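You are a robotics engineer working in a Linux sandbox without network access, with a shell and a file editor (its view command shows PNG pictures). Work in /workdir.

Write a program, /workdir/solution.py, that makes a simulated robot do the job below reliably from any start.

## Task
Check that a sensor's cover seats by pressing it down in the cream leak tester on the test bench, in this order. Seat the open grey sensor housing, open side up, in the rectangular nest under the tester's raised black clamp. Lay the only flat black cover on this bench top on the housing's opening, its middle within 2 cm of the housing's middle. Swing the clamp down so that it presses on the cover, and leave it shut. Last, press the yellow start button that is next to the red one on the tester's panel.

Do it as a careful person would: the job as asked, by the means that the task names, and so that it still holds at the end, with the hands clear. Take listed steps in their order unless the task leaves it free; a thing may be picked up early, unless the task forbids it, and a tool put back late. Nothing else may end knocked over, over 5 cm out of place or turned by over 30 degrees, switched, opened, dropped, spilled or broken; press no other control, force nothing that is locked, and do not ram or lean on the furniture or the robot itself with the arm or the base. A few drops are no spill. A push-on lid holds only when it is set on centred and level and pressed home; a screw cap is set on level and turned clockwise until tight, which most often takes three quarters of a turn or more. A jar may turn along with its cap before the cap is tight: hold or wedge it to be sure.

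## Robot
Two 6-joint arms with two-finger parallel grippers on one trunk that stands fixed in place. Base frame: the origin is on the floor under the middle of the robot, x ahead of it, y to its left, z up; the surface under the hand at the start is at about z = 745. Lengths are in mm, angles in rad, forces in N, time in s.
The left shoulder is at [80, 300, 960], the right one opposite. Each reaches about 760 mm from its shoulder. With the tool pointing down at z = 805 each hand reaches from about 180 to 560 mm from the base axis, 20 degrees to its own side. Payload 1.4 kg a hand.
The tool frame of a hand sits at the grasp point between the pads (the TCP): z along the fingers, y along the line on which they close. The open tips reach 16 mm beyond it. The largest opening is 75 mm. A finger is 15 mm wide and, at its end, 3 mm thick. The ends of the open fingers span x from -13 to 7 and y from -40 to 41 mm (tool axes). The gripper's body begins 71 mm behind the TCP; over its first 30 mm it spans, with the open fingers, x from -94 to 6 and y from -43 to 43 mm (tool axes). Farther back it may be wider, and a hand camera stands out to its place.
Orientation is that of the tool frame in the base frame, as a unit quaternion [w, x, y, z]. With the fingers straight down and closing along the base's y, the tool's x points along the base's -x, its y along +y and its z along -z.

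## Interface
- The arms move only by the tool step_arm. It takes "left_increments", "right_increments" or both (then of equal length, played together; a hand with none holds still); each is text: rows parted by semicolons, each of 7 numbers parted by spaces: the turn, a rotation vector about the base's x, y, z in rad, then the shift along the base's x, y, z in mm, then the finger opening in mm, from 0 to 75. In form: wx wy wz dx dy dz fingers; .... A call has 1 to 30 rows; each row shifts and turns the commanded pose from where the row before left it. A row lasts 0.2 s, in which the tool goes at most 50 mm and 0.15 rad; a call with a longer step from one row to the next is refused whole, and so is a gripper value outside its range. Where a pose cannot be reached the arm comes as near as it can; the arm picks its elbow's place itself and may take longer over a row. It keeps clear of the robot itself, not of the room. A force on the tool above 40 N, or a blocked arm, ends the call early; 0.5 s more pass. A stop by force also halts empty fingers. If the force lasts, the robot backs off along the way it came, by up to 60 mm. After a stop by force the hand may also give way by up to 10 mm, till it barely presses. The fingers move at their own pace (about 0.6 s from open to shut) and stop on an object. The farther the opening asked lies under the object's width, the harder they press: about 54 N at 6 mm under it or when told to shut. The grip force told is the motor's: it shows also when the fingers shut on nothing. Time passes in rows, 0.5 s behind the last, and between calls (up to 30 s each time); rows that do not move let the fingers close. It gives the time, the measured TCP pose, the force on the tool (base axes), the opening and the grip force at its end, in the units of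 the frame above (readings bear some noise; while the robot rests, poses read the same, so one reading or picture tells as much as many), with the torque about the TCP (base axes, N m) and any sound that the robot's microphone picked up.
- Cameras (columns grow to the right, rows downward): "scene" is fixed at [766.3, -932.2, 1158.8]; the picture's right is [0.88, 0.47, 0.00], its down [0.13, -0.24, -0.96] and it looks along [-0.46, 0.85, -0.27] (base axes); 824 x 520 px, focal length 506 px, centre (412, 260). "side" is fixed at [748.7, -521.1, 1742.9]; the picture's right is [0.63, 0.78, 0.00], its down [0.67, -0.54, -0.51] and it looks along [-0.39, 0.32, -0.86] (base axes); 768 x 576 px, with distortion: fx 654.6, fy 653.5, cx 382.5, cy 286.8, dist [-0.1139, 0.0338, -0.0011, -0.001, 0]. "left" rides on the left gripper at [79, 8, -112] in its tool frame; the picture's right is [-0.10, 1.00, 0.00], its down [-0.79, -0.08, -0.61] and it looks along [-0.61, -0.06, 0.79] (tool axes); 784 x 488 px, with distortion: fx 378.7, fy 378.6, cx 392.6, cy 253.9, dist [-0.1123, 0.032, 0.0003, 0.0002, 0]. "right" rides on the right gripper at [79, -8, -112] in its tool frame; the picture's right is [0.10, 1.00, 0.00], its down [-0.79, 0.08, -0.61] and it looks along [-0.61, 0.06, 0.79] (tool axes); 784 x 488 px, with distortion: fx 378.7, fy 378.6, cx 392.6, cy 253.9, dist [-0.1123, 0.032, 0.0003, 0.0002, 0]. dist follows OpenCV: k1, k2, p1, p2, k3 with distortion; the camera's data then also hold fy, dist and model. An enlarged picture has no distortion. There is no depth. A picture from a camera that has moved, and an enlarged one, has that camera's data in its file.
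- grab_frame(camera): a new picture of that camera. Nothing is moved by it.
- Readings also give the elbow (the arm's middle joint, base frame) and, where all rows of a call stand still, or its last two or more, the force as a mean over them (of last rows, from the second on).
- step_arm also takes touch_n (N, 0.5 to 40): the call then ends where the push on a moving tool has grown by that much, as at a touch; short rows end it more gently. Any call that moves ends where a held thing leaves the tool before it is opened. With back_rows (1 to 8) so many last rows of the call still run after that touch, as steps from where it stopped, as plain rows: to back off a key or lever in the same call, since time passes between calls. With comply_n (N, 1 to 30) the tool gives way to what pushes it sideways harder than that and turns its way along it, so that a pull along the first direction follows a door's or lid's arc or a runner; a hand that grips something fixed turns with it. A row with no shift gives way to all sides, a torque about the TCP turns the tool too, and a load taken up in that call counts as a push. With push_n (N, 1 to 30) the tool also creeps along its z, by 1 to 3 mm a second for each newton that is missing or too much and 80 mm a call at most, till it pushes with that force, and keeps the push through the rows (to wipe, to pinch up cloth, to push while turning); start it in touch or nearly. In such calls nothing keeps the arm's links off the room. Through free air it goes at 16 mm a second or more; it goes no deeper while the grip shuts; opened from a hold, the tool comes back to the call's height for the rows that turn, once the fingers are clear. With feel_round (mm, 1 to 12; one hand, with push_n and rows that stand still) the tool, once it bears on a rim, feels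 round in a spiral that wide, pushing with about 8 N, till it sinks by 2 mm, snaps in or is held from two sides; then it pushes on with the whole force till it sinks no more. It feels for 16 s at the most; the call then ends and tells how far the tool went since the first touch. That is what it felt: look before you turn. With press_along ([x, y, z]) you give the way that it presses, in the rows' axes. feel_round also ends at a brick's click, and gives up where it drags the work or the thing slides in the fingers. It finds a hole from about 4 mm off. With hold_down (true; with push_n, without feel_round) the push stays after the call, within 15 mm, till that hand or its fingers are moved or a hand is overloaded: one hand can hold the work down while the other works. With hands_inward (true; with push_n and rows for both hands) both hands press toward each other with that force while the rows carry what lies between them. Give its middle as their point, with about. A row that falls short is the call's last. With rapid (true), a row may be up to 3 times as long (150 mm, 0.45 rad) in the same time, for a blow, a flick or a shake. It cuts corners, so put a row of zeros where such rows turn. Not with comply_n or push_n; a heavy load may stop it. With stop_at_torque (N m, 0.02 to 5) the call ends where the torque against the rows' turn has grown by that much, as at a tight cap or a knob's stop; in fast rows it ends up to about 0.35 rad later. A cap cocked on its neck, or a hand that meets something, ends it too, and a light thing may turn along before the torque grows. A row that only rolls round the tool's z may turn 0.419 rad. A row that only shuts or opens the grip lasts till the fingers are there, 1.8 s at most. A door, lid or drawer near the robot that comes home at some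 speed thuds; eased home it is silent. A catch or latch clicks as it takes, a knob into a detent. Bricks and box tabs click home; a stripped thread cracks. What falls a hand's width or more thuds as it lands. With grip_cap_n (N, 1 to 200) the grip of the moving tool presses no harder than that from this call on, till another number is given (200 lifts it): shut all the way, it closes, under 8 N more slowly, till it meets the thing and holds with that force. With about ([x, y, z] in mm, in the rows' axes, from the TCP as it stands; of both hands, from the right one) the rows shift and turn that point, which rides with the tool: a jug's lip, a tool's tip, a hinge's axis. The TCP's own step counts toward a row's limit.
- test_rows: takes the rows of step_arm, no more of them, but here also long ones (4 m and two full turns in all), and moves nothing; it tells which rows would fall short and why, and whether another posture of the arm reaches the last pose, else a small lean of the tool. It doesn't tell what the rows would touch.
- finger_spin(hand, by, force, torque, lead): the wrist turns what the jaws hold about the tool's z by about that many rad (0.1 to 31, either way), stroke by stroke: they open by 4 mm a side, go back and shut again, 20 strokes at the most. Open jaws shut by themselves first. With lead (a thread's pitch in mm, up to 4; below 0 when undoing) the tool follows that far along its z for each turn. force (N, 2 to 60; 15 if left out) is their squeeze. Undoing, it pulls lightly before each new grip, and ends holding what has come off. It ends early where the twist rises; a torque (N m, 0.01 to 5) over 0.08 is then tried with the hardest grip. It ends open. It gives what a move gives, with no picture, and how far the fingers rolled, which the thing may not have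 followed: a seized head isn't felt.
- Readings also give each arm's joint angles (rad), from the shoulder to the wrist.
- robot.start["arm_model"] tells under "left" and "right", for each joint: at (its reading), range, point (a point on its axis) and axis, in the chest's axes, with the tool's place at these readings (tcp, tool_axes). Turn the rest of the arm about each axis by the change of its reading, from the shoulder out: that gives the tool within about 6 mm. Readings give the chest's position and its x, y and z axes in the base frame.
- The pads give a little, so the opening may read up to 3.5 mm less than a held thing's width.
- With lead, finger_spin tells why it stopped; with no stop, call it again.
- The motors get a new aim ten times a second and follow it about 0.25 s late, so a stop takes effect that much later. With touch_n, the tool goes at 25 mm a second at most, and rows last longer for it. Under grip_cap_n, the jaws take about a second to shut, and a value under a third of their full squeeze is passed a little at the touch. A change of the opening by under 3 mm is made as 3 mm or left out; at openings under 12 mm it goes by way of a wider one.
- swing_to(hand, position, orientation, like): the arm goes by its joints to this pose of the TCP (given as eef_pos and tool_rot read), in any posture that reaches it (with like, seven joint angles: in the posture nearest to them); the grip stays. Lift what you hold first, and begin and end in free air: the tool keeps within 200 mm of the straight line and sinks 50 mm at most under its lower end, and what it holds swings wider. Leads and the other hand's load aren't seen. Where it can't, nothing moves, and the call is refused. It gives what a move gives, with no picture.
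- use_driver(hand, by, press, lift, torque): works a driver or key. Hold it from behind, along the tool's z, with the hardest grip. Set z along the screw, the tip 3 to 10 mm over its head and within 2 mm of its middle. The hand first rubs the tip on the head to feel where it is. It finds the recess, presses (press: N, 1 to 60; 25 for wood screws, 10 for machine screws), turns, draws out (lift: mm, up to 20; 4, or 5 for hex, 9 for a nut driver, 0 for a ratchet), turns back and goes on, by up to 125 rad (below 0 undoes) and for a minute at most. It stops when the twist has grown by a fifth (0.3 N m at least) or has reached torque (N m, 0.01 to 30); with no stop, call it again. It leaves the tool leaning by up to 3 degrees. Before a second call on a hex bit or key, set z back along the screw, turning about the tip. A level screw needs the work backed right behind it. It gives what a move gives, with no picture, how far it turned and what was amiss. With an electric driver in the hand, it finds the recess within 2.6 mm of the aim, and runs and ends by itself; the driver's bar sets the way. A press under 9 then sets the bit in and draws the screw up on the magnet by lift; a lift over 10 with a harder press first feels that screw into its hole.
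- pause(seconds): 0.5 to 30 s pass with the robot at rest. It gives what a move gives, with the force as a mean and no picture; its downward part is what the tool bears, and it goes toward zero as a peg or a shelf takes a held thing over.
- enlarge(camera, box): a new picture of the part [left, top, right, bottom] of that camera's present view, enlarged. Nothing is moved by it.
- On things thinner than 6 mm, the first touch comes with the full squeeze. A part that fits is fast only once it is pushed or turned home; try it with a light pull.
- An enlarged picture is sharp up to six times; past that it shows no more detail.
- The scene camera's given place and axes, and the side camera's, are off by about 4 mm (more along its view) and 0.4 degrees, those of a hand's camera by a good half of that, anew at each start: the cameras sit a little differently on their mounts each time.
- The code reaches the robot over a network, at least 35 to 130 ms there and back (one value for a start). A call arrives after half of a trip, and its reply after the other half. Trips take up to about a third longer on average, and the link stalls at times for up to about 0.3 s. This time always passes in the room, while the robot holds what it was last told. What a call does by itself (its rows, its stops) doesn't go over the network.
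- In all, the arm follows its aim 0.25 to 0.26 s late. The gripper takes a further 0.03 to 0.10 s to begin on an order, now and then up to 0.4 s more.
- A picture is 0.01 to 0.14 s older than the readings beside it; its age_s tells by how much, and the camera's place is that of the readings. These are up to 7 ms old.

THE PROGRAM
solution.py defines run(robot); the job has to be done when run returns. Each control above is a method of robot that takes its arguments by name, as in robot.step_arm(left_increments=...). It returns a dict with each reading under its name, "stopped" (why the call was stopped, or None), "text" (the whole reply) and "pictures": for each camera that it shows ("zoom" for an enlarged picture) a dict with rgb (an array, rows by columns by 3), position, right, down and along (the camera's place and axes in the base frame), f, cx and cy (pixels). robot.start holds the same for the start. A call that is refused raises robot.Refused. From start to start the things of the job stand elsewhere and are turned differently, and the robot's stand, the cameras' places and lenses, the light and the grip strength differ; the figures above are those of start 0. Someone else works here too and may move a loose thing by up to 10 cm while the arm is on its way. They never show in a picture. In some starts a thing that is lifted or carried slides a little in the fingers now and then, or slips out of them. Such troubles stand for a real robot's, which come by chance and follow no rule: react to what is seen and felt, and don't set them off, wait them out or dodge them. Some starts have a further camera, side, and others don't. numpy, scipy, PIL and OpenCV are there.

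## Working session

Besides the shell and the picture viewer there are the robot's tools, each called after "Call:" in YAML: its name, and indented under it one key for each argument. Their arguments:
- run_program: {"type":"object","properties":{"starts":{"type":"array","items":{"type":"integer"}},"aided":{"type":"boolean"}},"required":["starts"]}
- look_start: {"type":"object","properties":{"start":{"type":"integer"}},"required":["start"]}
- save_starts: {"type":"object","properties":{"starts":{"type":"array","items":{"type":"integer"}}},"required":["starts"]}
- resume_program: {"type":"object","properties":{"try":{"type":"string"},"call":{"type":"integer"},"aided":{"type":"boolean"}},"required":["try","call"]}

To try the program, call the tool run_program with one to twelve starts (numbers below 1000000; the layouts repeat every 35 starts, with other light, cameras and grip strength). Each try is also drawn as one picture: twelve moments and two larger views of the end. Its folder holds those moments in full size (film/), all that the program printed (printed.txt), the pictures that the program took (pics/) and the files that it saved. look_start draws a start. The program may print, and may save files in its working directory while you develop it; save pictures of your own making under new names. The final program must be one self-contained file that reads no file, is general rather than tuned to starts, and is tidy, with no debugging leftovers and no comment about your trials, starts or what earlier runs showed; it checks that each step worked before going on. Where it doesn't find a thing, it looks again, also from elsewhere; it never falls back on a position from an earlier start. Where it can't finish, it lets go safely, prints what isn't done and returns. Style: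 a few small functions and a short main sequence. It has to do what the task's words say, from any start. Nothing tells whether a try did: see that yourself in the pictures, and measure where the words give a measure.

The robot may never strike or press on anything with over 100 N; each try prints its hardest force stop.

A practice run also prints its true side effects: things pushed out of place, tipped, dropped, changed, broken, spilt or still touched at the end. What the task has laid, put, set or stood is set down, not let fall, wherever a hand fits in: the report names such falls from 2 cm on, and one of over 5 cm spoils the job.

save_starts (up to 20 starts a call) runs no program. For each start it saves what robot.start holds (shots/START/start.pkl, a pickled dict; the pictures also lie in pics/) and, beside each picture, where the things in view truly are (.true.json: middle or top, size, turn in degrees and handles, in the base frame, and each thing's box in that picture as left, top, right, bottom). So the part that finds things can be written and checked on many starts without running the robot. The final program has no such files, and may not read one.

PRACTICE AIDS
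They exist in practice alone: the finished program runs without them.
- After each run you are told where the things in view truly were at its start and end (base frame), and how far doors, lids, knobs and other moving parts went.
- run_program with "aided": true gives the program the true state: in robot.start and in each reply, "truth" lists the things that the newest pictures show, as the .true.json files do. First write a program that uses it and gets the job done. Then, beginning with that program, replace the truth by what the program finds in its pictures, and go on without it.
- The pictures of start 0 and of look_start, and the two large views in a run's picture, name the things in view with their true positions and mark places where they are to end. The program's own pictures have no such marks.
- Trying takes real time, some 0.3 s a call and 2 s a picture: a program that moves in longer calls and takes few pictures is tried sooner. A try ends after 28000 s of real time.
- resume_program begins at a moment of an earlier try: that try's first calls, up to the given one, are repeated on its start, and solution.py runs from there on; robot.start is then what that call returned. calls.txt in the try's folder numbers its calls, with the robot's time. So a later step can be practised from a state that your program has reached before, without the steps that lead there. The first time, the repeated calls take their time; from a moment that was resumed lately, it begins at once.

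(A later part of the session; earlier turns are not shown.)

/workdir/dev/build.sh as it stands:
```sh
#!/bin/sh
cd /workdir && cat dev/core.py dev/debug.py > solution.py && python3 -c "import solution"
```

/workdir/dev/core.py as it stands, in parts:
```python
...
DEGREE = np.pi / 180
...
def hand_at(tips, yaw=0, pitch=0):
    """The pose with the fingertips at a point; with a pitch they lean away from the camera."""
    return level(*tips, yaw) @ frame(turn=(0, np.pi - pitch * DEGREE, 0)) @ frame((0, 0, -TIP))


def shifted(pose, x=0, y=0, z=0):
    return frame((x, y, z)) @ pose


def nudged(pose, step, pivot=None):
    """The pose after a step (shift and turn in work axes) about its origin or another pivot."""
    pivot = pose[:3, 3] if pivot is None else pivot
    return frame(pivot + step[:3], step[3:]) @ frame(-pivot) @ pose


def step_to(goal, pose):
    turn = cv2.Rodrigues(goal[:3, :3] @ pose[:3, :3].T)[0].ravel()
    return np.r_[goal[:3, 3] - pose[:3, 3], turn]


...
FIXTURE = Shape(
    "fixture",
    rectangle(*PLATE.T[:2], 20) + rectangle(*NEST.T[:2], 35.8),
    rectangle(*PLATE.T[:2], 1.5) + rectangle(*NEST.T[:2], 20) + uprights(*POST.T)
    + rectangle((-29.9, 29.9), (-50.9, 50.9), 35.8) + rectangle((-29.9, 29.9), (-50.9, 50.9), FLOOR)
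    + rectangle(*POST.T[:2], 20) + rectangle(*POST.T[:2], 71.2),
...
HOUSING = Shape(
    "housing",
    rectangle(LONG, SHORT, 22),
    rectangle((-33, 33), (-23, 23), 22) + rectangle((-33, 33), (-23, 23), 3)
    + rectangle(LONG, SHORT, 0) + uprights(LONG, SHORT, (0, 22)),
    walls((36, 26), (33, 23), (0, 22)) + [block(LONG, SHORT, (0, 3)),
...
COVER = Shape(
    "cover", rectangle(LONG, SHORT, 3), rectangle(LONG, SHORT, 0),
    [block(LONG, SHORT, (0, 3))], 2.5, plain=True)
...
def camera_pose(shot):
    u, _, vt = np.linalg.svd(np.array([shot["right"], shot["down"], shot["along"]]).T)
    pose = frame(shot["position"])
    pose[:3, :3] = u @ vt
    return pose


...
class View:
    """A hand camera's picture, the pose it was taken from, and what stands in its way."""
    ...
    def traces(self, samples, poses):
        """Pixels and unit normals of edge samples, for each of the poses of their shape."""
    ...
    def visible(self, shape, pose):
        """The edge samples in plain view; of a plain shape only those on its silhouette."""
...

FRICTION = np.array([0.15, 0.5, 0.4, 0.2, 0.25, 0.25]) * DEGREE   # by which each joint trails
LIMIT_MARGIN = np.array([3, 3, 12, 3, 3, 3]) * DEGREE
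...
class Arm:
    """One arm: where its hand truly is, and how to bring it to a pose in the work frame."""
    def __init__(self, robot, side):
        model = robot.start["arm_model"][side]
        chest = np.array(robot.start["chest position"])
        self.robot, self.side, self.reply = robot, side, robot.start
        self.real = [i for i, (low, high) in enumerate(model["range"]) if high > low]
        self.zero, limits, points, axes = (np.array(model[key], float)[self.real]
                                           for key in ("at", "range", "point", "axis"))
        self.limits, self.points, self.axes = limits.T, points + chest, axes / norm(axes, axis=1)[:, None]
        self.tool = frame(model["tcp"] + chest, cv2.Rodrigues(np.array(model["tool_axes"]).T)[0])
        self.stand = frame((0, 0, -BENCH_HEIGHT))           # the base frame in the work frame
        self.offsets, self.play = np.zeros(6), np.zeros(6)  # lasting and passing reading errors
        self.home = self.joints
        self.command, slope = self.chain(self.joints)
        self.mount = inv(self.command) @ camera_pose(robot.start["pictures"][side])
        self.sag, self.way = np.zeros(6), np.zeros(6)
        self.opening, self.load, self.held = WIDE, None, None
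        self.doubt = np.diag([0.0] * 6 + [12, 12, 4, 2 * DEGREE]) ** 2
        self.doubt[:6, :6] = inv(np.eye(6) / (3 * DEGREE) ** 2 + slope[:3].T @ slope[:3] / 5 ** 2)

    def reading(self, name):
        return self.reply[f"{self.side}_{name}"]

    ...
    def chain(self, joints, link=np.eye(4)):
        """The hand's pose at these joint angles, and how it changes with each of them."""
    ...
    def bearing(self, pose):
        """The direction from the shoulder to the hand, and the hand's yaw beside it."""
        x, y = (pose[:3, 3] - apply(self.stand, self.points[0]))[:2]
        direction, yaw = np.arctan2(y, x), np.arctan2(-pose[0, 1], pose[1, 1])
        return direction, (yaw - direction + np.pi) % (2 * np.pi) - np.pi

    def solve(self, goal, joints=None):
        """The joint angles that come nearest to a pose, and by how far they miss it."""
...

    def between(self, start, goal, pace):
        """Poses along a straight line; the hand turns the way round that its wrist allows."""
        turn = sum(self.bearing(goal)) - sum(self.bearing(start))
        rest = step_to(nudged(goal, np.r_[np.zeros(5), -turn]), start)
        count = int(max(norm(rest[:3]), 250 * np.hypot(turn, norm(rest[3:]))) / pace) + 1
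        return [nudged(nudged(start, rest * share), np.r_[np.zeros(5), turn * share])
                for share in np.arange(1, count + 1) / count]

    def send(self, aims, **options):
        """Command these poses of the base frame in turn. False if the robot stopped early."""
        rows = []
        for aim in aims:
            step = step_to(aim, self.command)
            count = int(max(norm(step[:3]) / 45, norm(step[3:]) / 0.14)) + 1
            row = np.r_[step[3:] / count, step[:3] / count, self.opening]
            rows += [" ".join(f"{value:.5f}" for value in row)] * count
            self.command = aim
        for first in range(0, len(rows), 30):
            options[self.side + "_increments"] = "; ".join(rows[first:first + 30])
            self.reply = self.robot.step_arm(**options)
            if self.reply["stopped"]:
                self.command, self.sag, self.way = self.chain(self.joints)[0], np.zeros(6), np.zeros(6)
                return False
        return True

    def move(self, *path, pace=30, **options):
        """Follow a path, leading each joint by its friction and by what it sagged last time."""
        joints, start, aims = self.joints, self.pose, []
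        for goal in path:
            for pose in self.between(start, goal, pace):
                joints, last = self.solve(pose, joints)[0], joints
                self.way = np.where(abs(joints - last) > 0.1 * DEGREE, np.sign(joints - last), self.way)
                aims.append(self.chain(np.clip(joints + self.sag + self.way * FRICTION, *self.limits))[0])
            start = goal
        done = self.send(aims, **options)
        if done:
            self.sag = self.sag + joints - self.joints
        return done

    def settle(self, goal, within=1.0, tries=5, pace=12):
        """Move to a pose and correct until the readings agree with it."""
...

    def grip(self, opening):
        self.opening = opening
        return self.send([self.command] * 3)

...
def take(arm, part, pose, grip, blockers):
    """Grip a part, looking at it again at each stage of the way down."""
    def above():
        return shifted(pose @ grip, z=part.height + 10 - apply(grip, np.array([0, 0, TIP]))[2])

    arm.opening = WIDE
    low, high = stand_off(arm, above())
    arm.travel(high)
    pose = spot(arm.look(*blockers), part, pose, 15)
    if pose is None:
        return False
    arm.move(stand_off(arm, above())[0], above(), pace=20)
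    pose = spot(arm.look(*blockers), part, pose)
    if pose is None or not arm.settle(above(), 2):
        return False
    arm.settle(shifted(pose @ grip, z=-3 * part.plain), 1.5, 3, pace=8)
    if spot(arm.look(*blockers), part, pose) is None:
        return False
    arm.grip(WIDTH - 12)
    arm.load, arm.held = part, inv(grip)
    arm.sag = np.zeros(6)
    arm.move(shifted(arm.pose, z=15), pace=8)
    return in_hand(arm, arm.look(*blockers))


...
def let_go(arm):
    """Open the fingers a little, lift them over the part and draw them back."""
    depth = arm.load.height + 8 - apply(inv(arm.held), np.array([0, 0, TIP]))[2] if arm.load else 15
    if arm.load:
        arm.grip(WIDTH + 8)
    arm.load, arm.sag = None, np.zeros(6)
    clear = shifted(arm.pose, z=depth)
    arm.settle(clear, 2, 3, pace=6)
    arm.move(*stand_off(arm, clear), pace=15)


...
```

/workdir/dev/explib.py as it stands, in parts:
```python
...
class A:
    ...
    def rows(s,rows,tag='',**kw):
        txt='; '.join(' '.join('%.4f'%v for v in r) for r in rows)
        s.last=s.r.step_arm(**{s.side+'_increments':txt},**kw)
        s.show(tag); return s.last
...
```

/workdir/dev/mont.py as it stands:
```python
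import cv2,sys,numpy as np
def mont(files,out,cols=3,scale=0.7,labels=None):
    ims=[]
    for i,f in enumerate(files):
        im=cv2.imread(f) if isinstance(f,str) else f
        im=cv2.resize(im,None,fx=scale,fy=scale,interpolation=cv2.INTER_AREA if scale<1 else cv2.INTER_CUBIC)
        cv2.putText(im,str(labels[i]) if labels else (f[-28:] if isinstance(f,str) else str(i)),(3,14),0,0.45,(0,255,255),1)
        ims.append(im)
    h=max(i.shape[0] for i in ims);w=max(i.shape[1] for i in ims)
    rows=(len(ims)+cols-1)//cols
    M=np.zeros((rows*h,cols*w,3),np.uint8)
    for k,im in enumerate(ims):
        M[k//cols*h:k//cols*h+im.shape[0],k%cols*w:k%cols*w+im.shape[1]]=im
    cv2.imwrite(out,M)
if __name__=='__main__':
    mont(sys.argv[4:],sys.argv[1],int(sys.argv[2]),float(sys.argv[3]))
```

```bash
cd /workdir && head -120 runs/009_start4/trace.txt | cut -c1-190
cat > dev/show.py <<'E'
import sys,pickle,glob; sys.path.insert(0,'dev')
from core import *
import core
from mont import mont
SH=dict(fixture=FIXTURE,housing=HOUSING,cover=COVER)
def load(run):
    d=run if '/' in run else glob.glob(f'runs/{run}*')[0]
    return pickle.load(open(d+'/log.pkl','rb'))
def view(r,key='hand'):
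    shot=dict(r['shot']); shot['rgb']=cv2.imdecode(shot['rgb'],1); v=View(shot,r[key].copy(),r['mount'],r['w']); v.blockers=[(SH[n],p) for n,p in r['blockers'] if n in SH]; return v
def over(im,v,shape,pose,col):
    s=v.visible(shape,pose)
    if len(s):
        for p in v.traces(s,pose)[0]: im[int(round(p[1])),int(round(p[0]))]=col
def picture(r):
    v=view(r); im=v.shot['rgb'][...,::-1].copy(); over(im,v,FIXTURE,np.eye(4),(0,255,255) if r.get('ok') else (255,128,0))
    if r['match']:
        m=max(r['match'],key=lambda m:m[3]); over(im,v,SH[m[0]],m[2],(0,0,255))
    return im
if __name__=='__main__':
    L=load(sys.argv[1]); ns=[int(a) for a in sys.argv[2:]]
    mont([picture(L['views'][n-1]) for n in ns],'dev/m1.png',2 if len(ns)<=4 else 3,1 if len(ns)<=4 else 0.68,ns)
E
```

```text
     move r 1 (296.7 -150.0 285.7 | yaw -0.0 tilt 12.0) err [ 1.1 -0.2  0.4] 0.3 F [ 0. -1. -3.] w 75.0 t 2.2
  look v1 right (-248.4 48.3 284.0 | yaw -3.9 tilt 10.2) fix q 0.88 corr [12.2 -6.8 -1.3] [0.8 1.5 0.9] play [ 0.5 -0.2 -0.2] off [-0.7  0.8 -0.7  0.6 -1.4 -0.7]
>> bring [right, left] housing (0.0 0.0 30.0 | yaw 90.0 tilt 0.0) v1 []
    match housing (-16.6 -4.2 52.2 | yaw 92.7 tilt 6.3) q 0.43 top 0.53 -0.54 in tool [-190.2  -39.6  269.1]
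>> search [right, left] housing v1 []
   find v1 housing -> (-165.6 115.2 -1.1 | yaw 24.3 tilt 1.4) 
<< search -> (-165.6 115.2 -1.1 | yaw 24.3 tilt 1.4) 
   lies_at (-165.6 115.2 -1.1 | yaw 24.3 tilt 1.4) (0.0 0.0 30.0 | yaw 90.0 tilt 0.0) -> False 
   plan [right, left] housing (-165.6 115.2 -1.1 | yaw 24.3 tilt 1.4) (0.0 0.0 30.0 | yaw 90.0 tilt 0.0) -> [right, (-0.0 0.0 26.0 | yaw -0.0 tilt 0.0), (0.0 0.0 30.0 | yaw 90.0 tilt 0.0)] 
>> take right housing (-165.6 115.2 -1.1 | yaw 24.3 tilt 1.4) (-0.0 0.0 26.0 | yaw -0.0 tilt 0.0) []
     move r 1 (-165.3 114.6 101.9 | yaw 24.3 tilt 1.4) err [-0.4  1.7 -0.4] 0.4 F [-7. -6. -1.] w 75.0 t 6.1
  look v2 right (-170.0 115.4 106.5 | yaw 24.1 tilt 0.4) fix q 0.87 corr [-5.   2.4  4.2] [-1.1  0.1 -0.1] play [-1.4  0.1  1.8] off [-0.3  0.6 -0.4  1.  -0.9  0.5]
    match housing (-166.0 114.8 -0.8 | yaw 24.3 tilt 0.7) q 0.90 top 0.75 -0.53 in tool [ -3.9  -2.7 107.3]
     move r 2 (-166.0 114.5 47.2 | yaw 24.3 tilt 0.7) err [-0.3 -1.   0.1] 0.2 F [-0. -0.  2.] w 75.0 t 7.8
  look v3 right (-166.0 117.2 47.2 | yaw 24.8 tilt 0.4) fix q 0.72 corr [-0.3  1.7  0.1] [-0.1  0.2  0.3] play [-1.   0.9  1.2] off [-0.2  0.6 -0.4  1.1 -0.8  0.8]
    match housing (-165.3 114.6 -1.4 | yaw 24.3 tilt 0.5) q 0.89 top 0.86 -0.65 in tool [ 0.5 -3.  48.6]
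     move r 1 (-165.4 114.4 46.6 | yaw 24.3 tilt 0.5) err [-0.2  0.3  1.1] 0.4 F [-0. -1. -1.] w 75.0 t 8.9
     move r 1 (-165.4 114.4 24.6 | yaw 24.3 tilt 0.5) err [ 1.2  0.3 -0.9] 0.2 F [ 0. -0.  2.] w 75.0 t 10.1
     move r 1 (-165.4 114.4 24.6 | yaw 24.3 tilt 0.5) err [-0.2 -0.4 -0.3] 0.3 F [-7. -4.  1.] w 75.0 t 10.9
  look v4 right (-164.6 114.0 24.2 | yaw 24.2 tilt 0.9) fix q 0.74 corr [ 0.7 -0.8 -0.6] [ 0.1 -0.2 -0.1] play [-0.2  0.   0.4] off [-0.1  0.6 -0.3  1.2 -0.7  0.9]
    match housing (-165.6 114.2 -1.6 | yaw 24.3 tilt 0.3) q 0.83 top 0.91 -0.78 in tool [ 1.2  0.5 25.9]
     move r 1 (-162.2 114.8 39.2 | yaw 24.2 tilt 1.3) err [2.7 2.4 3.9] 0.8 F [ 0. -0. -3.] w 51.1 t 13.6
  look v5 right (-165.0 113.1 33.8 | yaw 24.0 tilt 0.9) fix q 0.77 corr [-0.1  0.6 -1.5] [ 0.2 -0.3  0.1] play [-0.2  0.5 -0.8] off [-0.1  0.6 -0.4  1.1 -0.7  0.9]
    match housing (-167.1 112.3 8.1 | yaw 23.6 tilt 0.2) q 0.93 top 0.98 -0.81 in tool [ 2.6  0.1 25.7]
<< take -> True 20.3s
>> put right (0.0 0.0 30.0 | yaw 90.0 tilt 0.0) []
     move r 1 (-165.0 113.1 71.7 | yaw 24.0 tilt 0.9) err [-1.9 -0.2 -2.1] 0.2 F [-2. -1. -3.] w 51.1 t 15.0
     move r 1 (-74.9 2.2 71.7 | yaw 90.4 tilt 0.8) err [-1.  -5.2 -3. ] 0.8 F [3. 1. 0.] w 51.1 t 17.9
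  look v6 right (-68.2 8.5 75.8 | yaw 90.3 tilt 1.3) fix q 0.88 corr [5.8 1.1 1.1] [ 0.1  0.3 -0.5] play [3.7 0.5 0.3] off [-0.1  0.7 -0.6  1.3 -0.7  1.8]
    match housing (-68.1 6.3 50.3 | yaw 89.8 tilt 0.7) q 0.89 top 1.27 -1.21 in tool [ 2.8  0.1 25.5]
     move r 1 (-74.8 2.3 73.3 | yaw 90.5 tilt 1.0) err [4.5 2.6 6.6] 1.1 F [ 5.  3. -2.] w 51.1 t 18.9
     move r 1 (-74.8 2.3 73.3 | yaw 90.5 tilt 1.0) err [-2.  -0.3 -3. ] 0.6 F [ 6.  2. -2.] w 51.1 t 19.9
     move r 1 (-74.8 2.3 73.3 | yaw 90.5 tilt 1.0) err [-1.2 -0.7 -2.1] 0.5 F [3. 2. 1.] w 51.1 t 20.8
     move r 1 (-74.8 2.3 73.3 | yaw 90.5 tilt 1.0) err [2.4 0.5 0.6] 0.4 F [-2. -1.  2.] w 51.1 t 21.6
     move r 1 (-74.8 2.3 73.3 | yaw 90.5 tilt 1.0) err [-2.2 -0.2 -0.1] 0.4 F [-6. -2. -0.] w 51.1 t 22.4
     move r 1 (0.2 2.3 73.3 | yaw 90.5 tilt 1.0) err [-0.6  2.4 -3. ] 0.2 F [-12.  -3.  -1.] w 51.1 t 24.1
>> steer right (0.0 0.0 42.8 | yaw 90.0 tilt 0.0) 1.50 []
     move r 1 (0.2 2.3 68.3 | yaw 90.5 tilt 1.0) err [-0.3 -0.1 -0.1] 0.3 F [-2. -1.  1.] w 51.1 t 25.1
  look v7 right (2.1 5.9 69.8 | yaw 90.3 tilt 0.8) fix q 0.78 corr [1.7 3.5 1.4] [-0.3  0.4 -0.2] play [3.5 1.4 1.1] off [-0.   0.3 -0.1  1.2 -0.6  2.7]
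    match housing (1.8 3.5 44.3 | yaw 89.8 tilt 0.2) q 0.89 top 1.37 -1.17 in tool [ 2.8  0.1 25.5]
     move r 1 (0.2 2.4 68.3 | yaw 90.5 tilt 0.9) err [ 2.4 -0.5  5.4] 0.7 F [ 9.  4. -1.] w 51.1 t 26.1
     move r 1 (0.2 2.4 68.3 | yaw 90.5 tilt 0.9) err [-1.6  1.  -3.7] 0.4 F [11.  4. -2.] w 51.1 t 27.0
     move r 1 (0.2 2.4 68.3 | yaw 90.5 tilt 0.9) err [ 0.2 -0.6  1.5] 0.2 F [12.  3. -1.] w 51.1 t 27.8
  look v8 right (-1.1 3.5 65.0 | yaw 90.7 tilt 0.8) fix q 0.78 corr [-1.1  0.5 -1.8] [-0.2  0.3 -0. ] play [ 2.   1.2 -0.6] off [-0.   0.3 -0.1  1.3 -0.6  3. ]
    match housing (-1.4 1.0 39.5 | yaw 90.2 tilt 0.4) q 0.87 top 1.36 -1.17 in tool [ 2.8  0.1 25.5]
     move r 1 (0.2 2.4 68.3 | yaw 90.5 tilt 0.9) err [ 1.1 -0.2  1.3] 0.4 F [-4. -0. -2.] w 51.1 t 28.9
     move r 1 (0.2 2.4 68.3 | yaw 90.5 tilt 0.9) err [0.2 0.2 2.2] 0.2 F [-1.  1. -1.] w 51.1 t 29.8
     move r 1 (0.2 2.4 68.3 | yaw 90.5 tilt 0.9) err [ 0.   0.4 -0.8] 0.3 F [-8. -4. -3.] w 51.1 t 30.6
  look v9 right (2.5 2.9 71.3 | yaw 90.5 tilt 1.0) fix q 0.75 corr [2.3 0.9 2.1] [ 0.3 -0.4 -0. ] play [3.5 1.4 1.3] off [-0.1  0.1  0.2  1.2 -0.6  3.3]
    match housing (2.5 0.7 45.6 | yaw 90.0 tilt 0.6) q 0.92 top 1.38 -1.17 in tool [ 2.6  0.1 25.6]
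     move r 1 (0.2 2.3 68.5 | yaw 90.5 tilt 0.8) err [1.  1.4 0.5] 0.3 F [-10.  -4.  -0.] w 51.1 t 31.7
     move r 1 (0.2 2.3 68.5 | yaw 90.5 tilt 0.8) err [-2.7 -2.3 -4. ] 0.7 F [6. 1. 0.] w 51.1 t 32.6
     move r 1 (0.2 2.3 68.5 | yaw 90.5 tilt 0.8) err [1.6 1.2 5.2] 0.4 F [-7. -2. -0.] w 51.1 t 33.5
  look v10 right (-2.1 0.9 63.0 | yaw 90.7 tilt 0.9) fix q 0.79 corr [-0.7 -0.2 -0.3] [0.1 0.2 0.2] play [2.4 0.9 0.8] off [-0.1  0.1  0.2  1.3 -0.6  3.4]
    match housing (-2.5 -1.3 37.9 | yaw 90.1 tilt 0.8) q 0.86 top 1.34 -1.15 in tool [ 2.4  0.1 25. ]
     move r 1 (0.1 2.4 67.8 | yaw 90.6 tilt 0.1) err [ 0.   0.  -1.7] 0.6 F [-5. -2. -1.] w 51.1 t 34.5
     move r 1 (0.1 2.4 67.8 | yaw 90.6 tilt 0.1) err [-0.1 -1.   1.9] 0.4 F [-3. -2.  0.] w 51.1 t 35.3
     move r 1 (0.1 2.4 67.8 | yaw 90.6 tilt 0.1) err [-0.4 -0.9 -3.3] 0.3 F [-4. -3. -1.] w 51.1 t 36.1
  look v11 right (0.7 1.7 70.7 | yaw 90.2 tilt 0.2) fix q 0.79 corr [ 0.2 -1.6 -0.4] [-0.1  0.  -0.2] play [ 2.4 -0.7  0.3] off [-0.1  0.   0.3  1.2 -0.7  3.4]
    match housing (0.6 -1.0 45.1 | yaw 89.7 tilt 1.0) q 0.94 top 1.35 -1.16 in tool [ 2.6  0.2 25.7]
<< steer -> True 30.3s
>> steer right (0.0 0.0 29.5 | yaw 90.0 tilt 0.0) 1.95 []
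     move r 1 (0.2 2.3 55.2 | yaw 90.5 tilt 0.7) err [-2.1 -0.5 -5. ] 0.7 F [1. 1. 2.] w 51.1 t 37.4
     move r 1 (0.2 2.3 55.2 | yaw 90.5 tilt 0.7) err [ 0.7 -0.1  0.2] 0.3 F [-4. -1.  2.] w 51.1 t 38.2
  look v12 right (-1.5 3.7 54.8 | yaw 90.4 tilt 0.7) fix q 0.74 corr [-1.1  1.4 -0.1] [ 0.1 -0.2  0.1] play [1.2 0.5 0.2] off [-0.1 -0.   0.3  1.3 -0.7  3.5]
    match housing (-1.6 1.3 29.4 | yaw 89.8 tilt 0.1) q 0.89 top 1.30 -1.15 in tool [ 2.7  0.1 25.4]
     move r 1 (0.1 2.4 55.0 | yaw 90.6 tilt 0.6) err [0.8 0.6 0.8] 0.3 F [4. 1. 1.] w 51.1 t 39.3
     move r 1 (0.1 2.4 55.0 | yaw 90.6 tilt 0.6) err [0.6 0.5 0.4] 0.2 F [-8. -2. -1.] w 51.1 t 40.1
     move r 1 (0.1 2.4 55.0 | yaw 90.6 tilt 0.6) err [-1.6 -0.2  0.2] 0.1 F [-6. -2.  2.] w 51.1 t 40.9
  look v13 right (1.6 3.9 55.0 | yaw 90.8 tilt 0.6) fix q 0.76 corr [-0.1  1.4  0.2] [-0.1  0.2  0.2] play [0.9 1.6 0.3] off [-0.1 -0.   0.3  1.3 -0.7  3.6]
    match housing (1.5 1.6 29.4 | yaw 90.3 tilt 0.1) q 0.91 top 1.35 -1.16 in tool [ 2.6  0.1 25.6]
     move r 1 (0.2 2.3 55.1 | yaw 90.5 tilt 0.6) err [-1.  -1.6 -0.2] 0.3 F [8. 3. 1.] w 51.1 t 42.0
     move r 1 (0.2 2.3 55.1 | yaw 90.5 tilt 0.6) err [-0.2  0.3 -1. ] 0.2 F [ 8.  3. -0.] w 51.1 t 42.9
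     move r 1 (0.2 2.3 55.1 | yaw 90.5 tilt 0.6) err [ 2.2  1.5 -0.3] 0.5 F [-8. -2.  0.] w 51.1 t 43.7
  look v14 right (-1.2 0.4 55.4 | yaw 90.4 tilt 0.6) fix q 0.73 corr [ 0.8 -0.4  0. ] [ 0.1 -0.1  0.1] play [1.6 1.1 0.3] off [-0.1 -0.   0.4  1.3 -0.7  3.6]
    match housing (-1.5 -2.0 29.9 | yaw 89.9 tilt 0.3) q 0.87 top 1.34 -1.13 in tool [ 2.6  0.1 25.5]
     move r 1 (0.2 2.3 55.1 | yaw 90.6 tilt 0.7) err [-0.5 -1.   0.1] 0.3 F [-9. -3.  1.] w 51.1 t 44.8
     move r 1 (0.2 2.3 55.1 | yaw 90.6 tilt 0.7) err [-0.9 -0.3  0. ] 0.2 F [7. 2. 1.] w 51.0 t 45.6
     move r 1 (0.2 2.3 55.1 | yaw 90.6 tilt 0.7) err [ 0.7 -0.2 -0.7] 0.4 F [-7. -3. -0.] w 51.0 t 46.4
  look v15 right (-0.5 0.8 55.1 | yaw 90.3 tilt 0.7) fix q 0.77 corr [ 0.  -1.7 -0.7] [-0.1  0.  -0.3] play [ 1.5 -0.6 -0.3] off [-0.2 -0.   0.4  1.3 -0.7  3.6]
    match housing (-0.9 -1.6 29.6 | yaw 89.7 tilt 0.5) q 0.87 top 1.33 -1.13 in tool [ 2.6  0.1 25.5]
<< steer -> True 27.6s
<< put -> True 79.2s
>> let_go right
     move r 1 (-0.3 0.6 74.7 | yaw 90.3 tilt 0.6) err [1.8 0.6 3.8] 0.7 F [-1. -1. -2.] w 60.1 t 49.3
     move r 1 (-0.3 0.6 74.7 | yaw 90.3 tilt 0.6) err [ 0.7 -0.1  0.8] 0.3 F [10.  3. -1.] w 60.1 t 50.1
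     move r 2 (-30.3 0.6 129.7 | yaw 90.3 tilt 0.6) err [-1.3 -0.9 -0.4] 0.7 F [ 4.  1. -2.] w 60.1 t 52.0
<< let_go -> None 6.9s
  look v16 right (-29.5 1.3 132.6 | yaw 90.3 tilt 0.7) fix q 0.65
    match housing (-2.2 -1.0 29.0 | yaw 89.9 tilt 0.4) q 0.92 top 1.13 -0.62 in tool [  3.6 -27.7 103.4]
   lies_at (-2.2 -1.0 29.0 | yaw 89.9 tilt 0.4) (0.0 0.0 30.0 | yaw 90.0 tilt 0.0) -> True 
<< bring -> (-2.2 -1.0 29.0 | yaw 89.9 tilt 0.4) 110.4s
>> bring [right, left] cover (-2.0 -1.0 51.0 | yaw 89.9 tilt 0.4) v1 [[housing, (-2.2 -1.0 29.0 | yaw 89.9 tilt 0.4)]]
    match cover (-0.1 -9.3 57.0 | yaw 89.6 tilt 2.1) q 0.00 top 0.55 -0.54 in tool [-207.7  -43.4  267.3]
>> search [right, left] cover v1 [[housing, (-2.2 -1.0 29.0 | yaw 89.9 tilt 0.4)]]
   find v1 cover -> (-145.3 -164.8 -2.6 | yaw 157.9 tilt 0.8) 
<< search -> (-145.3 -164.8 -2.6 | yaw 157.9 tilt 0.8) 
   lies_at (-145.3 -164.8 -2.6 | yaw 157.9 tilt 0.8) (-2.0 -1.0 51.0 | yaw 89.9 tilt 0.4) -> False 
   plan [right, left] cover (-145.3 -164.8 -2.6 | yaw 157.9 tilt 0.8) (-2.0 -1.0 51.0 | yaw 89.9 tilt 0.4) -> [right, (0.0 -0.0 16.0 | yaw 180.0 tilt 0.0), (-2.0 -1.0 51.0 | yaw 89.9 tilt 0.
>> take right cover (-145.3 -164.8 -2.6 | yaw 157.9 tilt 0.8) (0.0 -0.0 16.0 | yaw 180.0 tilt 0.0) [[housing, (-2.2 -1.0 29.0 | yaw 89.9 tilt 0.4)]]
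     move r 1 (-145.1 -164.9 81.4 | yaw -22.1 tilt 0.8) err [-0.1  0.4 -1.7] 0.2 F [ 5. -0. -1.] w 75.0 t 58.6
  look v17 right (-145.0 -161.5 83.8 | yaw -21.4 tilt 1.1) fix q 0.86 corr [0.  3.8 0.7] [ 0.4 -0.3  0.6] play [1.3 2.9 0.4] off [-0.2 -0.1  0.5  1.3 -0.7  3.7]
    match cover (-146.8 -164.0 -0.7 | yaw 158.2 tilt 1.4) q 1.00 top 0.19 -1.05 in tool [-0.7 -3.9 84.5]
     move r 2 (-146.4 -164.1 28.2 | yaw -21.8 tilt 1.4) err [ 0.1 -0.3 -2.5] 0.5 F [-1. -0.  1.] w 75.0 t 60.3
  look v18 right (-145.9 -162.2 31.7 | yaw -22.4 tilt 0.9) fix q 0.80 corr [0.6 1.6 1. ] [-0.1 -0.1 -0.4] play [1.8 3.9 1.3] off [-0.2 -0.2  0.7  1.2 -0.7  3.7]
    match cover (-146.6 -163.0 -0.9 | yaw 157.9 tilt 1.0) q 0.00 top 0.32 -1.17 in tool [-0.1 -0.7 32.7]
<< take -> False 11.4s
>> let_go right
     move r 1 (-145.9 -162.2 46.7 | yaw -22.4 tilt 0.9) err [ 2.2 -0.5  1.6] 0.2 F [ 0.  0. -2.] w 75.0 t 61.7
     move r 1 (-145.9 -162.2 46.7 | yaw -22.4 tilt 0.9) err [-1.3  1.  -1. ] 0.2 F [ 0.  1. -2.] w 75.0 t 62.5
     move r 2 (-145.9 -162.2 101.7 | yaw -22.4 tilt 0.9) err [ 0.8 -1.3  0.5] 0.4 F [-0. -1. -2.] w 75.0 t 64.2
<< let_go -> None 5.0s
  look v19 right (-147.5 -162.8 101.0 | yaw -22.4 tilt 0.9) fix q 0.87 corr [-0.7 -1.9 -0.3] [-0.1 -0.5 -0.1] play [0.9 1.9 0.9] off [-0.2 -0.3  0.8  1.2 -0.8  3.8]
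    match cover (-3.4 -3.2 49.5 | yaw 90.4 tilt 0.2) q 0.00 top 0.93 -0.62 in tool [-72.9 202.7  49.1]
>> search [right, left] cover v19 [[housing, (-2.2 -1.0 29.0 | yaw 89.9 tilt 0.4)]]
   find v19 cover -> (-147.2 -163.8 -0.2 | yaw 158.0 tilt 1.1) 
<< search -> (-147.2 -163.8 -0.2 | yaw 158.0 tilt 1.1) 
   lies_at (-147.2 -163.8 -0.2 | yaw 158.0 tilt 1.1) (-2.0 -1.0 51.0 | yaw 89.9 tilt 0.4) -> False 
   plan [right, left] cover (-147.2 -163.8 -0.2 | yaw 158.0 tilt 1.1) (-2.0 -1.0 51.0 | yaw 89.9 tilt 0.4) -> [right, (0.0 -0.0 16.0 | yaw 180.0 tilt 0.0), (-2.0 -1.0 51.0 | yaw 89.9 tilt 0.
>> take right cover (-147.2 -163.8 -0.2 | yaw 158.0 tilt 1.1) (0.0 -0.0 16.0 | yaw 180.0 tilt 0.0) [[housing, (-2.2 -1.0 29.0 | yaw 89.9 tilt 0.4)]]
```

```bash
cd /workdir && cat > dev/lag2.py <<'E'
import sys; sys.path.insert(0,'dev')
from show import *
np.set_printoptions(precision=2,suppress=True,linewidth=170,sign=' ',floatmode='fixed')
def series(run,side='right'):
    L=load(run); st=dict(L['start']); st['pictures']={side:dict(position=[0,0,0],right=[1,0,0],down=[0,1,0],along=[0,0,1])}
    a=Arm(type('R',(),dict(start=st)),side); a.stand=np.eye(4); core.LIMIT_MARGIN=np.zeros(6); cmd=a.command; out=[]
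    for name,k,r in L['calls']:
        if name!='step_arm': continue
        a.reply=r; rows=k.get(side+'_increments')
        if not rows: continue
        Q=[]
        for row in rows.split(';'):
            v=np.array(row.split(),float); cmd=nudged(cmd,np.r_[v[3:6],v[:3]])
        qc=a.solve(cmd,a.joints)[0]; out.append((r['clock'],qc/DEGREE,a.joints/DEGREE,len(rows.split(';')),np.array(r[side+'_ft_force'])))
    return out
if __name__=='__main__':
    o=series(sys.argv[1])
    for p,c in zip(o,o[1:]):
        if float(sys.argv[2])<c[0]<float(sys.argv[3]): print('%5.1f'%c[0],c[3],'dcmd',(c[1]-p[1])[:5],'dq',(c[2]-p[2])[:5],'lag',(c[1]-c[2])[:5])
E
python3 dev/lag2.py 009 17 37
```

```text
 17.9 10 dcmd [-13.12   3.68  -4.20   2.22  -1.18] dq [-12.55   2.29  -4.30   2.06  -0.80] lag [-0.49  0.46 -0.12  0.04 -0.13]
 18.9 1 dcmd [-0.45 -1.98  3.20 -1.14  0.08] dq [-0.63 -0.46  3.15 -0.97  0.00] lag [-0.32 -1.07 -0.07 -0.13 -0.04]
 19.9 1 dcmd [ 0.48 -0.53 -1.55  0.63  0.08] dq [ 0.11 -0.80 -1.03  0.40  0.00] lag [ 0.05 -0.79 -0.60  0.11  0.04]
 20.8 1 dcmd [ 0.06  1.27  1.08 -0.57  0.08] dq [ 0.11  0.00  0.23 -0.29  0.11] lag [-0.01  0.48  0.26 -0.17  0.00]
 21.6 1 dcmd [-0.05  0.28  0.05  0.52 -0.03] dq [ 0.00  0.17  0.40  0.29  0.00] lag [-0.06  0.58 -0.09  0.06 -0.03]
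 22.4 1 dcmd [-0.05  0.10 -1.15 -0.57 -0.03] dq [-0.11  0.40 -0.92 -0.11  0.00] lag [ 0.00  0.29 -0.33 -0.39 -0.07]
 24.1 5 dcmd [ -2.95  18.74 -34.65  16.56  -0.04] dq [ -2.92  18.28 -34.43  16.21   0.00] lag [-0.03  0.75 -0.54 -0.04 -0.11]
 25.1 2 dcmd [ 0.57  0.69  1.29 -1.39 -0.04] dq [ 0.29  0.40  1.03 -1.49  0.00] lag [ 0.25  1.05 -0.28  0.06 -0.14]
 26.1 1 dcmd [-0.67 -2.23  2.68 -1.63 -0.14] dq [-0.29 -0.80  3.09 -1.83 -0.29] lag [-0.13 -0.38 -0.70  0.26  0.01]
 27.0 1 dcmd [-0.09 -0.43 -1.21  0.61  0.65] dq [-0.17 -0.17 -1.72  1.20  0.40] lag [-0.04 -0.64 -0.19 -0.33  0.26]
 27.8 1 dcmd [ 0.09 -0.26  2.10 -1.39 -0.75] dq [ 0.17 -0.23  1.60 -1.32 -0.23] lag [-0.13 -0.67  0.31 -0.41 -0.27]
 28.9 1 dcmd [-0.22 -0.33 -0.96  0.54 -0.14] dq [-0.11  0.00 -0.46  0.52  0.00] lag [-0.23 -1.00 -0.20 -0.38 -0.40]
 29.8 1 dcmd [-0.10 -0.33  1.10 -0.78 -0.14] dq [-0.17 -0.29  0.69 -0.80 -0.29] lag [-0.17 -1.05  0.21 -0.36 -0.26]
 30.6 1 dcmd [ 0.07 -0.05 -1.19  0.83  0.65] dq [ 0.11 -0.11 -0.40  0.52  0.40] lag [-0.21 -0.98 -0.58 -0.05 -0.01]
 31.7 1 dcmd [ 0.02  1.16  1.17  0.03  0.04] dq [-0.11  0.11  0.57  0.11  0.00] lag [-0.08  0.07  0.02 -0.13  0.03]
 32.6 1 dcmd [ 0.43  0.05 -1.00 -0.08  0.04] dq [ 0.29 -0.11 -0.86  0.06  0.00] lag [ 0.07  0.23 -0.12 -0.27  0.07]
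 33.5 1 dcmd [-0.45  0.16  1.46 -0.54  0.04] dq [-0.17  0.34  1.55 -0.86  0.23] lag [-0.21  0.04 -0.21  0.05 -0.12]
 34.5 1 dcmd [ 0.62 -0.00 -1.82  0.98  0.67] dq [ 0.17 -0.11 -1.26  0.86  0.29] lag [ 0.23  0.16 -0.78  0.17  0.26]
 35.3 1 dcmd [ 0.14  0.11  1.04 -0.68  0.39] dq [ 0.23  0.00  0.86 -0.97  0.29] lag [ 0.14  0.27 -0.60  0.47  0.36]
 36.1 1 dcmd [-0.09  0.11 -1.42  1.10  0.10] dq [ 0.06  0.00 -1.15  1.20  0.29] lag [ 0.00  0.38 -0.88  0.36  0.18]
```

```bash
cd /workdir && python3 - <<'E'
s=open('dev/core.py').read()
a=s.index('    def between(self'); b=s.index('    def grip(self')
s=s[:a]+'''    def between(self, start, goal, pace):
        """Poses along a straight line, easing in and out and turning the way the wrist allows."""
        turn = sum(self.bearing(goal)) - sum(self.bearing(start))
        rest = step_to(nudged(goal, np.r_[np.zeros(5), -turn]), start)
        count = int(max(norm(rest[:3]), 250 * np.hypot(turn, norm(rest[3:]))) / pace) + EASE
        shares = 0.5 - 0.5 * np.cos(np.pi * np.arange(1, count + 1) / count)
        return [nudged(nudged(start, rest * share), np.r_[np.zeros(5), turn * share]) for share in shares]

    def send(self, aims, **options):
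        """Command these joint angles in turn. False if the robot stopped early."""
        rows = []
        for aim in aims:
            step = step_to(self.chain(aim)[0], self.chain(self.command)[0])
            count = int(max(norm(step[:3]) / 45, norm(step[3:]) / 0.14)) + 1
            row = np.r_[step[3:] / count, step[:3] / count, self.opening]
            rows += [" ".join(f"{value:.5f}" for value in row)] * count
            self.command = aim
        for first in range(0, len(rows), 30):
            options[self.side + "_increments"] = "; ".join(rows[first:first + 30])
            self.reply = self.robot.step_arm(**options)
            if self.reply["stopped"]:
                self.command = self.joints
                return False
        return True

    def move(self, *path, pace=25, **options):
        """Follow a path. Each joint's command leads it by its friction, or by more if it lagged."""
        joints, start, lead, aims = self.joints, self.pose, self.command - self.joints, []
        for goal in path:
            for pose in self.between(start, goal, pace):
                joints, last = self.solve(pose, joints)[0], joints
                way = np.sign(joints - last) * (abs(joints - last) > STILL)
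                lead = np.where(way == 0, lead, way * np.maximum(way * lead, FRICTION))
                aims.append(np.clip(joints + lead, *self.limits))
            start = goal
        return self.send(aims, **options)

    def settle(self, goal, within=1.0, tries=5, pace=10):
        """Move to a pose and correct until the readings agree with it."""
        for _ in range(tries):
            if norm(step_to(goal, self.pose) * (1, 1, 1, 60, 60, 60)) < within:
                break
            if not self.move(goal, pace=pace):
                return False
        return True

'''+s[b:]
s=s.replace('''        self.home = self.joints
        self.command, slope = self.chain(self.joints)
        self.mount = inv(self.command) @ camera_pose(robot.start["pictures"][side])
        self.sag, self.way = np.zeros(6), np.zeros(6)
''','''        self.home = self.command = self.joints
        hand, slope = self.chain(self.joints)
        self.mount = inv(hand) @ camera_pose(robot.start["pictures"][side])
''')
s=s.replace("FRICTION = np.array([0.15, 0.5, 0.4, 0.2, 0.25, 0.25]) * DEGREE   # by which each joint trails","FRICTION = np.array([0.1, 0.45, 0.2, 0.15, 0.2, 0.2]) * DEGREE   # by which each joint trails\nEASE = 3\nSTILL = 0.03 * DEGREE")
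s=s.replace("    arm.sag = np.zeros(6)\n","").replace("arm.load, arm.sag = None, np.zeros(6)","arm.load = None")
open('dev/core.py','w').write(s)
E
cat dev/core.py > solution.py; cat >> solution.py <<'E'
def run(robot):
    global FRICTION, EASE
    import pickle
    a=Arm(robot,'right'); out=[]; F0=FRICTION.copy()
    p0=np.array([530,-400,50.]); a.move(hand_at(p0+[-80,0,60],-110)); a.move(hand_at(p0,-110))
    for name,f,ease in (('B3',F0,3),('A3',0*F0,3),('B6',F0,6),('B+4',F0*1.6,4)):
        FRICTION,EASE=f,ease; rng=np.random.default_rng(1); E=[]
        for i in range(10):
            g=hand_at(p0+rng.uniform(-1,1,3)*[3,3,6],-110+rng.uniform(-1,1)); e=[]
            for k in range(4):
                a.move(g,pace=10); e.append(np.r_[step_to(g,a.pose),a.command-a.joints])
            E.append(e)
        E=np.array(E); out.append((name,E)); print(name,np.sqrt((E[...,:3]**2).mean(0)).round(1).tolist())
    pickle.dump(out,open('lag.pkl','wb'))
    FRICTION,EASE=F0,3
    a.move(hand_at((440,-520,30),0)); a.settle(hand_at((440,-520,30),0))
    for kw in (dict(touch_n=6),dict()):
        a.move(hand_at((440,-520,-150 if not kw else -30),0),pace=8,**kw); print(a.reply['stopped'],'|',a.reply['text'][:420].replace('\n',' / ')); p=a.pose
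        a.send([a.command]*3); print('hold',step_to(a.pose,p).round(2),a.reading('ft_force'))
        g=hand_at((440,-520,40),0); a.move(g); print('lag after',((a.command-a.joints)/DEGREE).round(2),step_to(g,a.pose).round(2))
        a.settle(g); a.move(shifted(g,z=-10)); print('lag after',((a.command-a.joints)/DEGREE).round(2))
E
```

```text
(no output)
```

Call:
run_program:
  starts: [8]
  aided: true

```text
start 8: the program ran to its end; ended at 266 s after 180 calls; force stops 1, the hardest at 43 N; side effects: none; picture: runs/010_start8/film.png
truly, at the start (base frame, mm): sensor housing middle [502.0, 86.0, 756.0], turned -132.0 degrees; leak tester nest top [540.0, -100.0, 775.0], turned -90.0 degrees; cover middle [378.0, -219.0, 746.0], turned -112.0 degrees; leak tester clamp middle [613.0, -100.0, 900.0], turned to 85.0 degrees (shut 0.0, open 85.0); leak tester start button middle [723.0, -135.0, 995.0], slid to -0.0 (shut 0.0, open 5.0); pin press power switch middle [458.0, 365.0, 787.0], turned to 0.0 degrees (shut 0.0, open 90.0); pin press right start button middle [515.0, 350.0, 822.0], slid to -0.0 (shut 0.0, open 5.0); capacitor middle [636.0, 262.0, 909.0], turned -89.0 degrees; connector pin row middle [609.0, 241.0, 774.0], slid to 0.0 (shut 0.0, open 6.0); connector middle [609.0, 241.0, 759.0], turned -88.0 degrees; pin press ram middle [594.0, 445.0, 989.0], slid to -0.0 (shut 0.0, open 68.0); connector pin row middle [665.0, 240.0, 774.0], slid to 0.0 (shut 0.0, open 6.0); pin press left start button middle [515.0, 570.0, 822.0], slid to -0.0 (shut 0.0, open 5.0); parts bin middle [664.0, 241.0, 795.0], turned -90.0 degrees; connector middle [665.0, 240.0, 759.0], turned -88.0 degrees; relay middle [615.0, 132.0,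 765.0], turned -92.0 degrees
truly, at the end (base frame, mm): sensor housing middle [502.0, 86.0, 756.0], turned -132.0 degrees; leak tester nest top [540.0, -100.0, 775.0], turned -90.0 degrees; cover middle [378.0, -219.0, 746.0], turned -112.0 degrees; leak tester clamp middle [613.0, -100.0, 900.0], turned to 85.0 degrees (shut 0.0, open 85.0); leak tester start button middle [723.0, -135.0, 995.0], slid to -0.0 (shut 0.0, open 5.0); pin press power switch middle [458.0, 365.0, 787.0], turned to 0.0 degrees (shut 0.0, open 90.0); pin press right start button middle [515.0, 350.0, 822.0], slid to -0.0 (shut 0.0, open 5.0); capacitor middle [636.0, 262.0, 909.0], turned -89.0 degrees; connector pin row middle [609.0, 241.0, 774.0], slid to 0.0 (shut 0.0, open 6.0); connector middle [609.0, 241.0, 759.0], turned -88.0 degrees; pin press ram middle [594.0, 445.0, 989.0], slid to -0.0 (shut 0.0, open 68.0); connector pin row middle [665.0, 240.0, 774.0], slid to 0.0 (shut 0.0, open 6.0); pin press left start button middle [515.0, 570.0, 822.0], slid to -0.0 (shut 0.0, open 5.0); parts bin middle [664.0, 241.0, 795.0], turned -90.0 degrees; connector middle [665.0, 240.0, 759.0], turned -88.0 degrees; parts bin middle [705.0, 241.0, 936.0], turned -90.0 degrees
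truly, parts that move: leak tester clamp turns from 0 (shut) to 85 (open) degrees: 85 at the start, 85 to 85 on the way, 85 at the end; leak tester start button slides from 0 (shut) to 5 (open) mm: -0 at the start, -0 to -0 on the way, -0 at the end; pin press power switch turns from 0 (shut) to 90 (open) degrees: 0 at the start, 0 to 0 on the way, 0 at the end; pin press right start button slides from 0 (shut) to 5 (open) mm: -0 at the start, -0 to -0 on the way, -0 at the end; connector pin row slides from 0 (shut) to 6 (open) mm: 0 at the start, 0 to 0 on the way, 0 at the end; pin press ram slides from 0 (shut) to 68 (open) mm: -0 at the start, -0 to -0 on the way, -0 at the end; pin press left start button slides from 0 (shut) to 5 (open) mm: -0 at the start, -0 to -0 on the way, -0 at the end; leak tester power switch turns from 0 (shut) to 90 (open) degrees: 90 at the start, 90 to 90 on the way, 90 at the end
B3 [[1.2, 1.1, 2.4], [1.4, 0.7, 1.2], [1.2, 0.6, 1.6], [1.4, 0.8, 2.0]]
A3 [[1.2, 1.5, 4.0], [1.0, 0.6, 1.6], [0.9, 0.4, 1.1], [0.9, 0.5, 1.1]]
B6 [[0.8, 0.7, 2.2], [1.2, 0.9, 1.6], [1.5, 1.0, 2.3], [1.2, 0.6, 1.9]]
B+4 [[1.9, 1.1, 1.5], [3.0, 1.3, 3.1], [2.2, 0.8, 2.2], [2.5, 1.3, 3.2]]
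stopped in row 1 (right hand): the force on the tool changed by as much as was asked; the commanded pose now lies on the row's line, as far along as the tool got | clock: 246.2 / left_eef_pos: [397.3, 302.9, 884.8] / left_tool_rot: [0.002, 0.0, 1.0, 0.004] / left_ft_force: [0.5, 0.6, -0.2] / left_moment: [0.0, -0.01, 0.01] / left_gripper_width: 74.9 / left_grasp_force: 0.0 / left_joint angles: [-0.003, 0.466, 0.0, 1.628, 1.045, 1.58, -0.003] / left_elbow: [198.0, 301.0, 1196.1] / right_eef_pos: [438.3, -520.2, 789.3] / right_tool_rot: [0.0, 0.001, 1.0, 0.001] / right_ft_force: [-4.0, 1.5, -0.9] / righ
hold [0. 0. 0. 0. 0. 0.] [-1.9, 0.8, -0.8]
lag after [ 0.08 -0.88 -0.32  0.57  0.07  0.27] [ 0.17  0.35  3.76  0.   -0.   -0.01]
lag after [ 0.15  1.01  0.28  0.11 -0.46  0.64]
stopped in row 19 (right hand): the force on the tool passed its limit at 43 N (the readings are from after the stop); the commanded pose is now the measured one | clock: 255.5 / left_eef_pos: [397.4, 302.9, 884.8] / left_tool_rot: [0.002, 0.0, 1.0, 0.004] / left_ft_force: [-0.3, -0.3, -0.2] / left_moment: [-0.03, -0.02, 0.0] / left_gripper_width: 74.9 / left_grasp_force: 0.0 / left_joint angles: [-0.003, 0.466, 0.0, 1.628, 1.045, 1.58, -0.003] / left_elbow: [198.9, 301.0, 1196.0] / right_eef_pos: [427.5, -514.9, 763.9] / right_tool_rot: [-0.048, -0.001, 0.999, 0.02] / right_ft_force: [0.1, 0.2, 1.1
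hold [ 0.63 -0.24 -0.19 -0.   -0.   -0.  ] [0.0, -0.4, 3.6]
lag after [-0.02 -1.1  -1.24  5.37  0.3  -0.1 ] [-12.66   4.8   13.33   0.02   0.06  -0.  ]
lag after [ 0.17 -0.31 -0.69  4.41  0.68  0.07]
```

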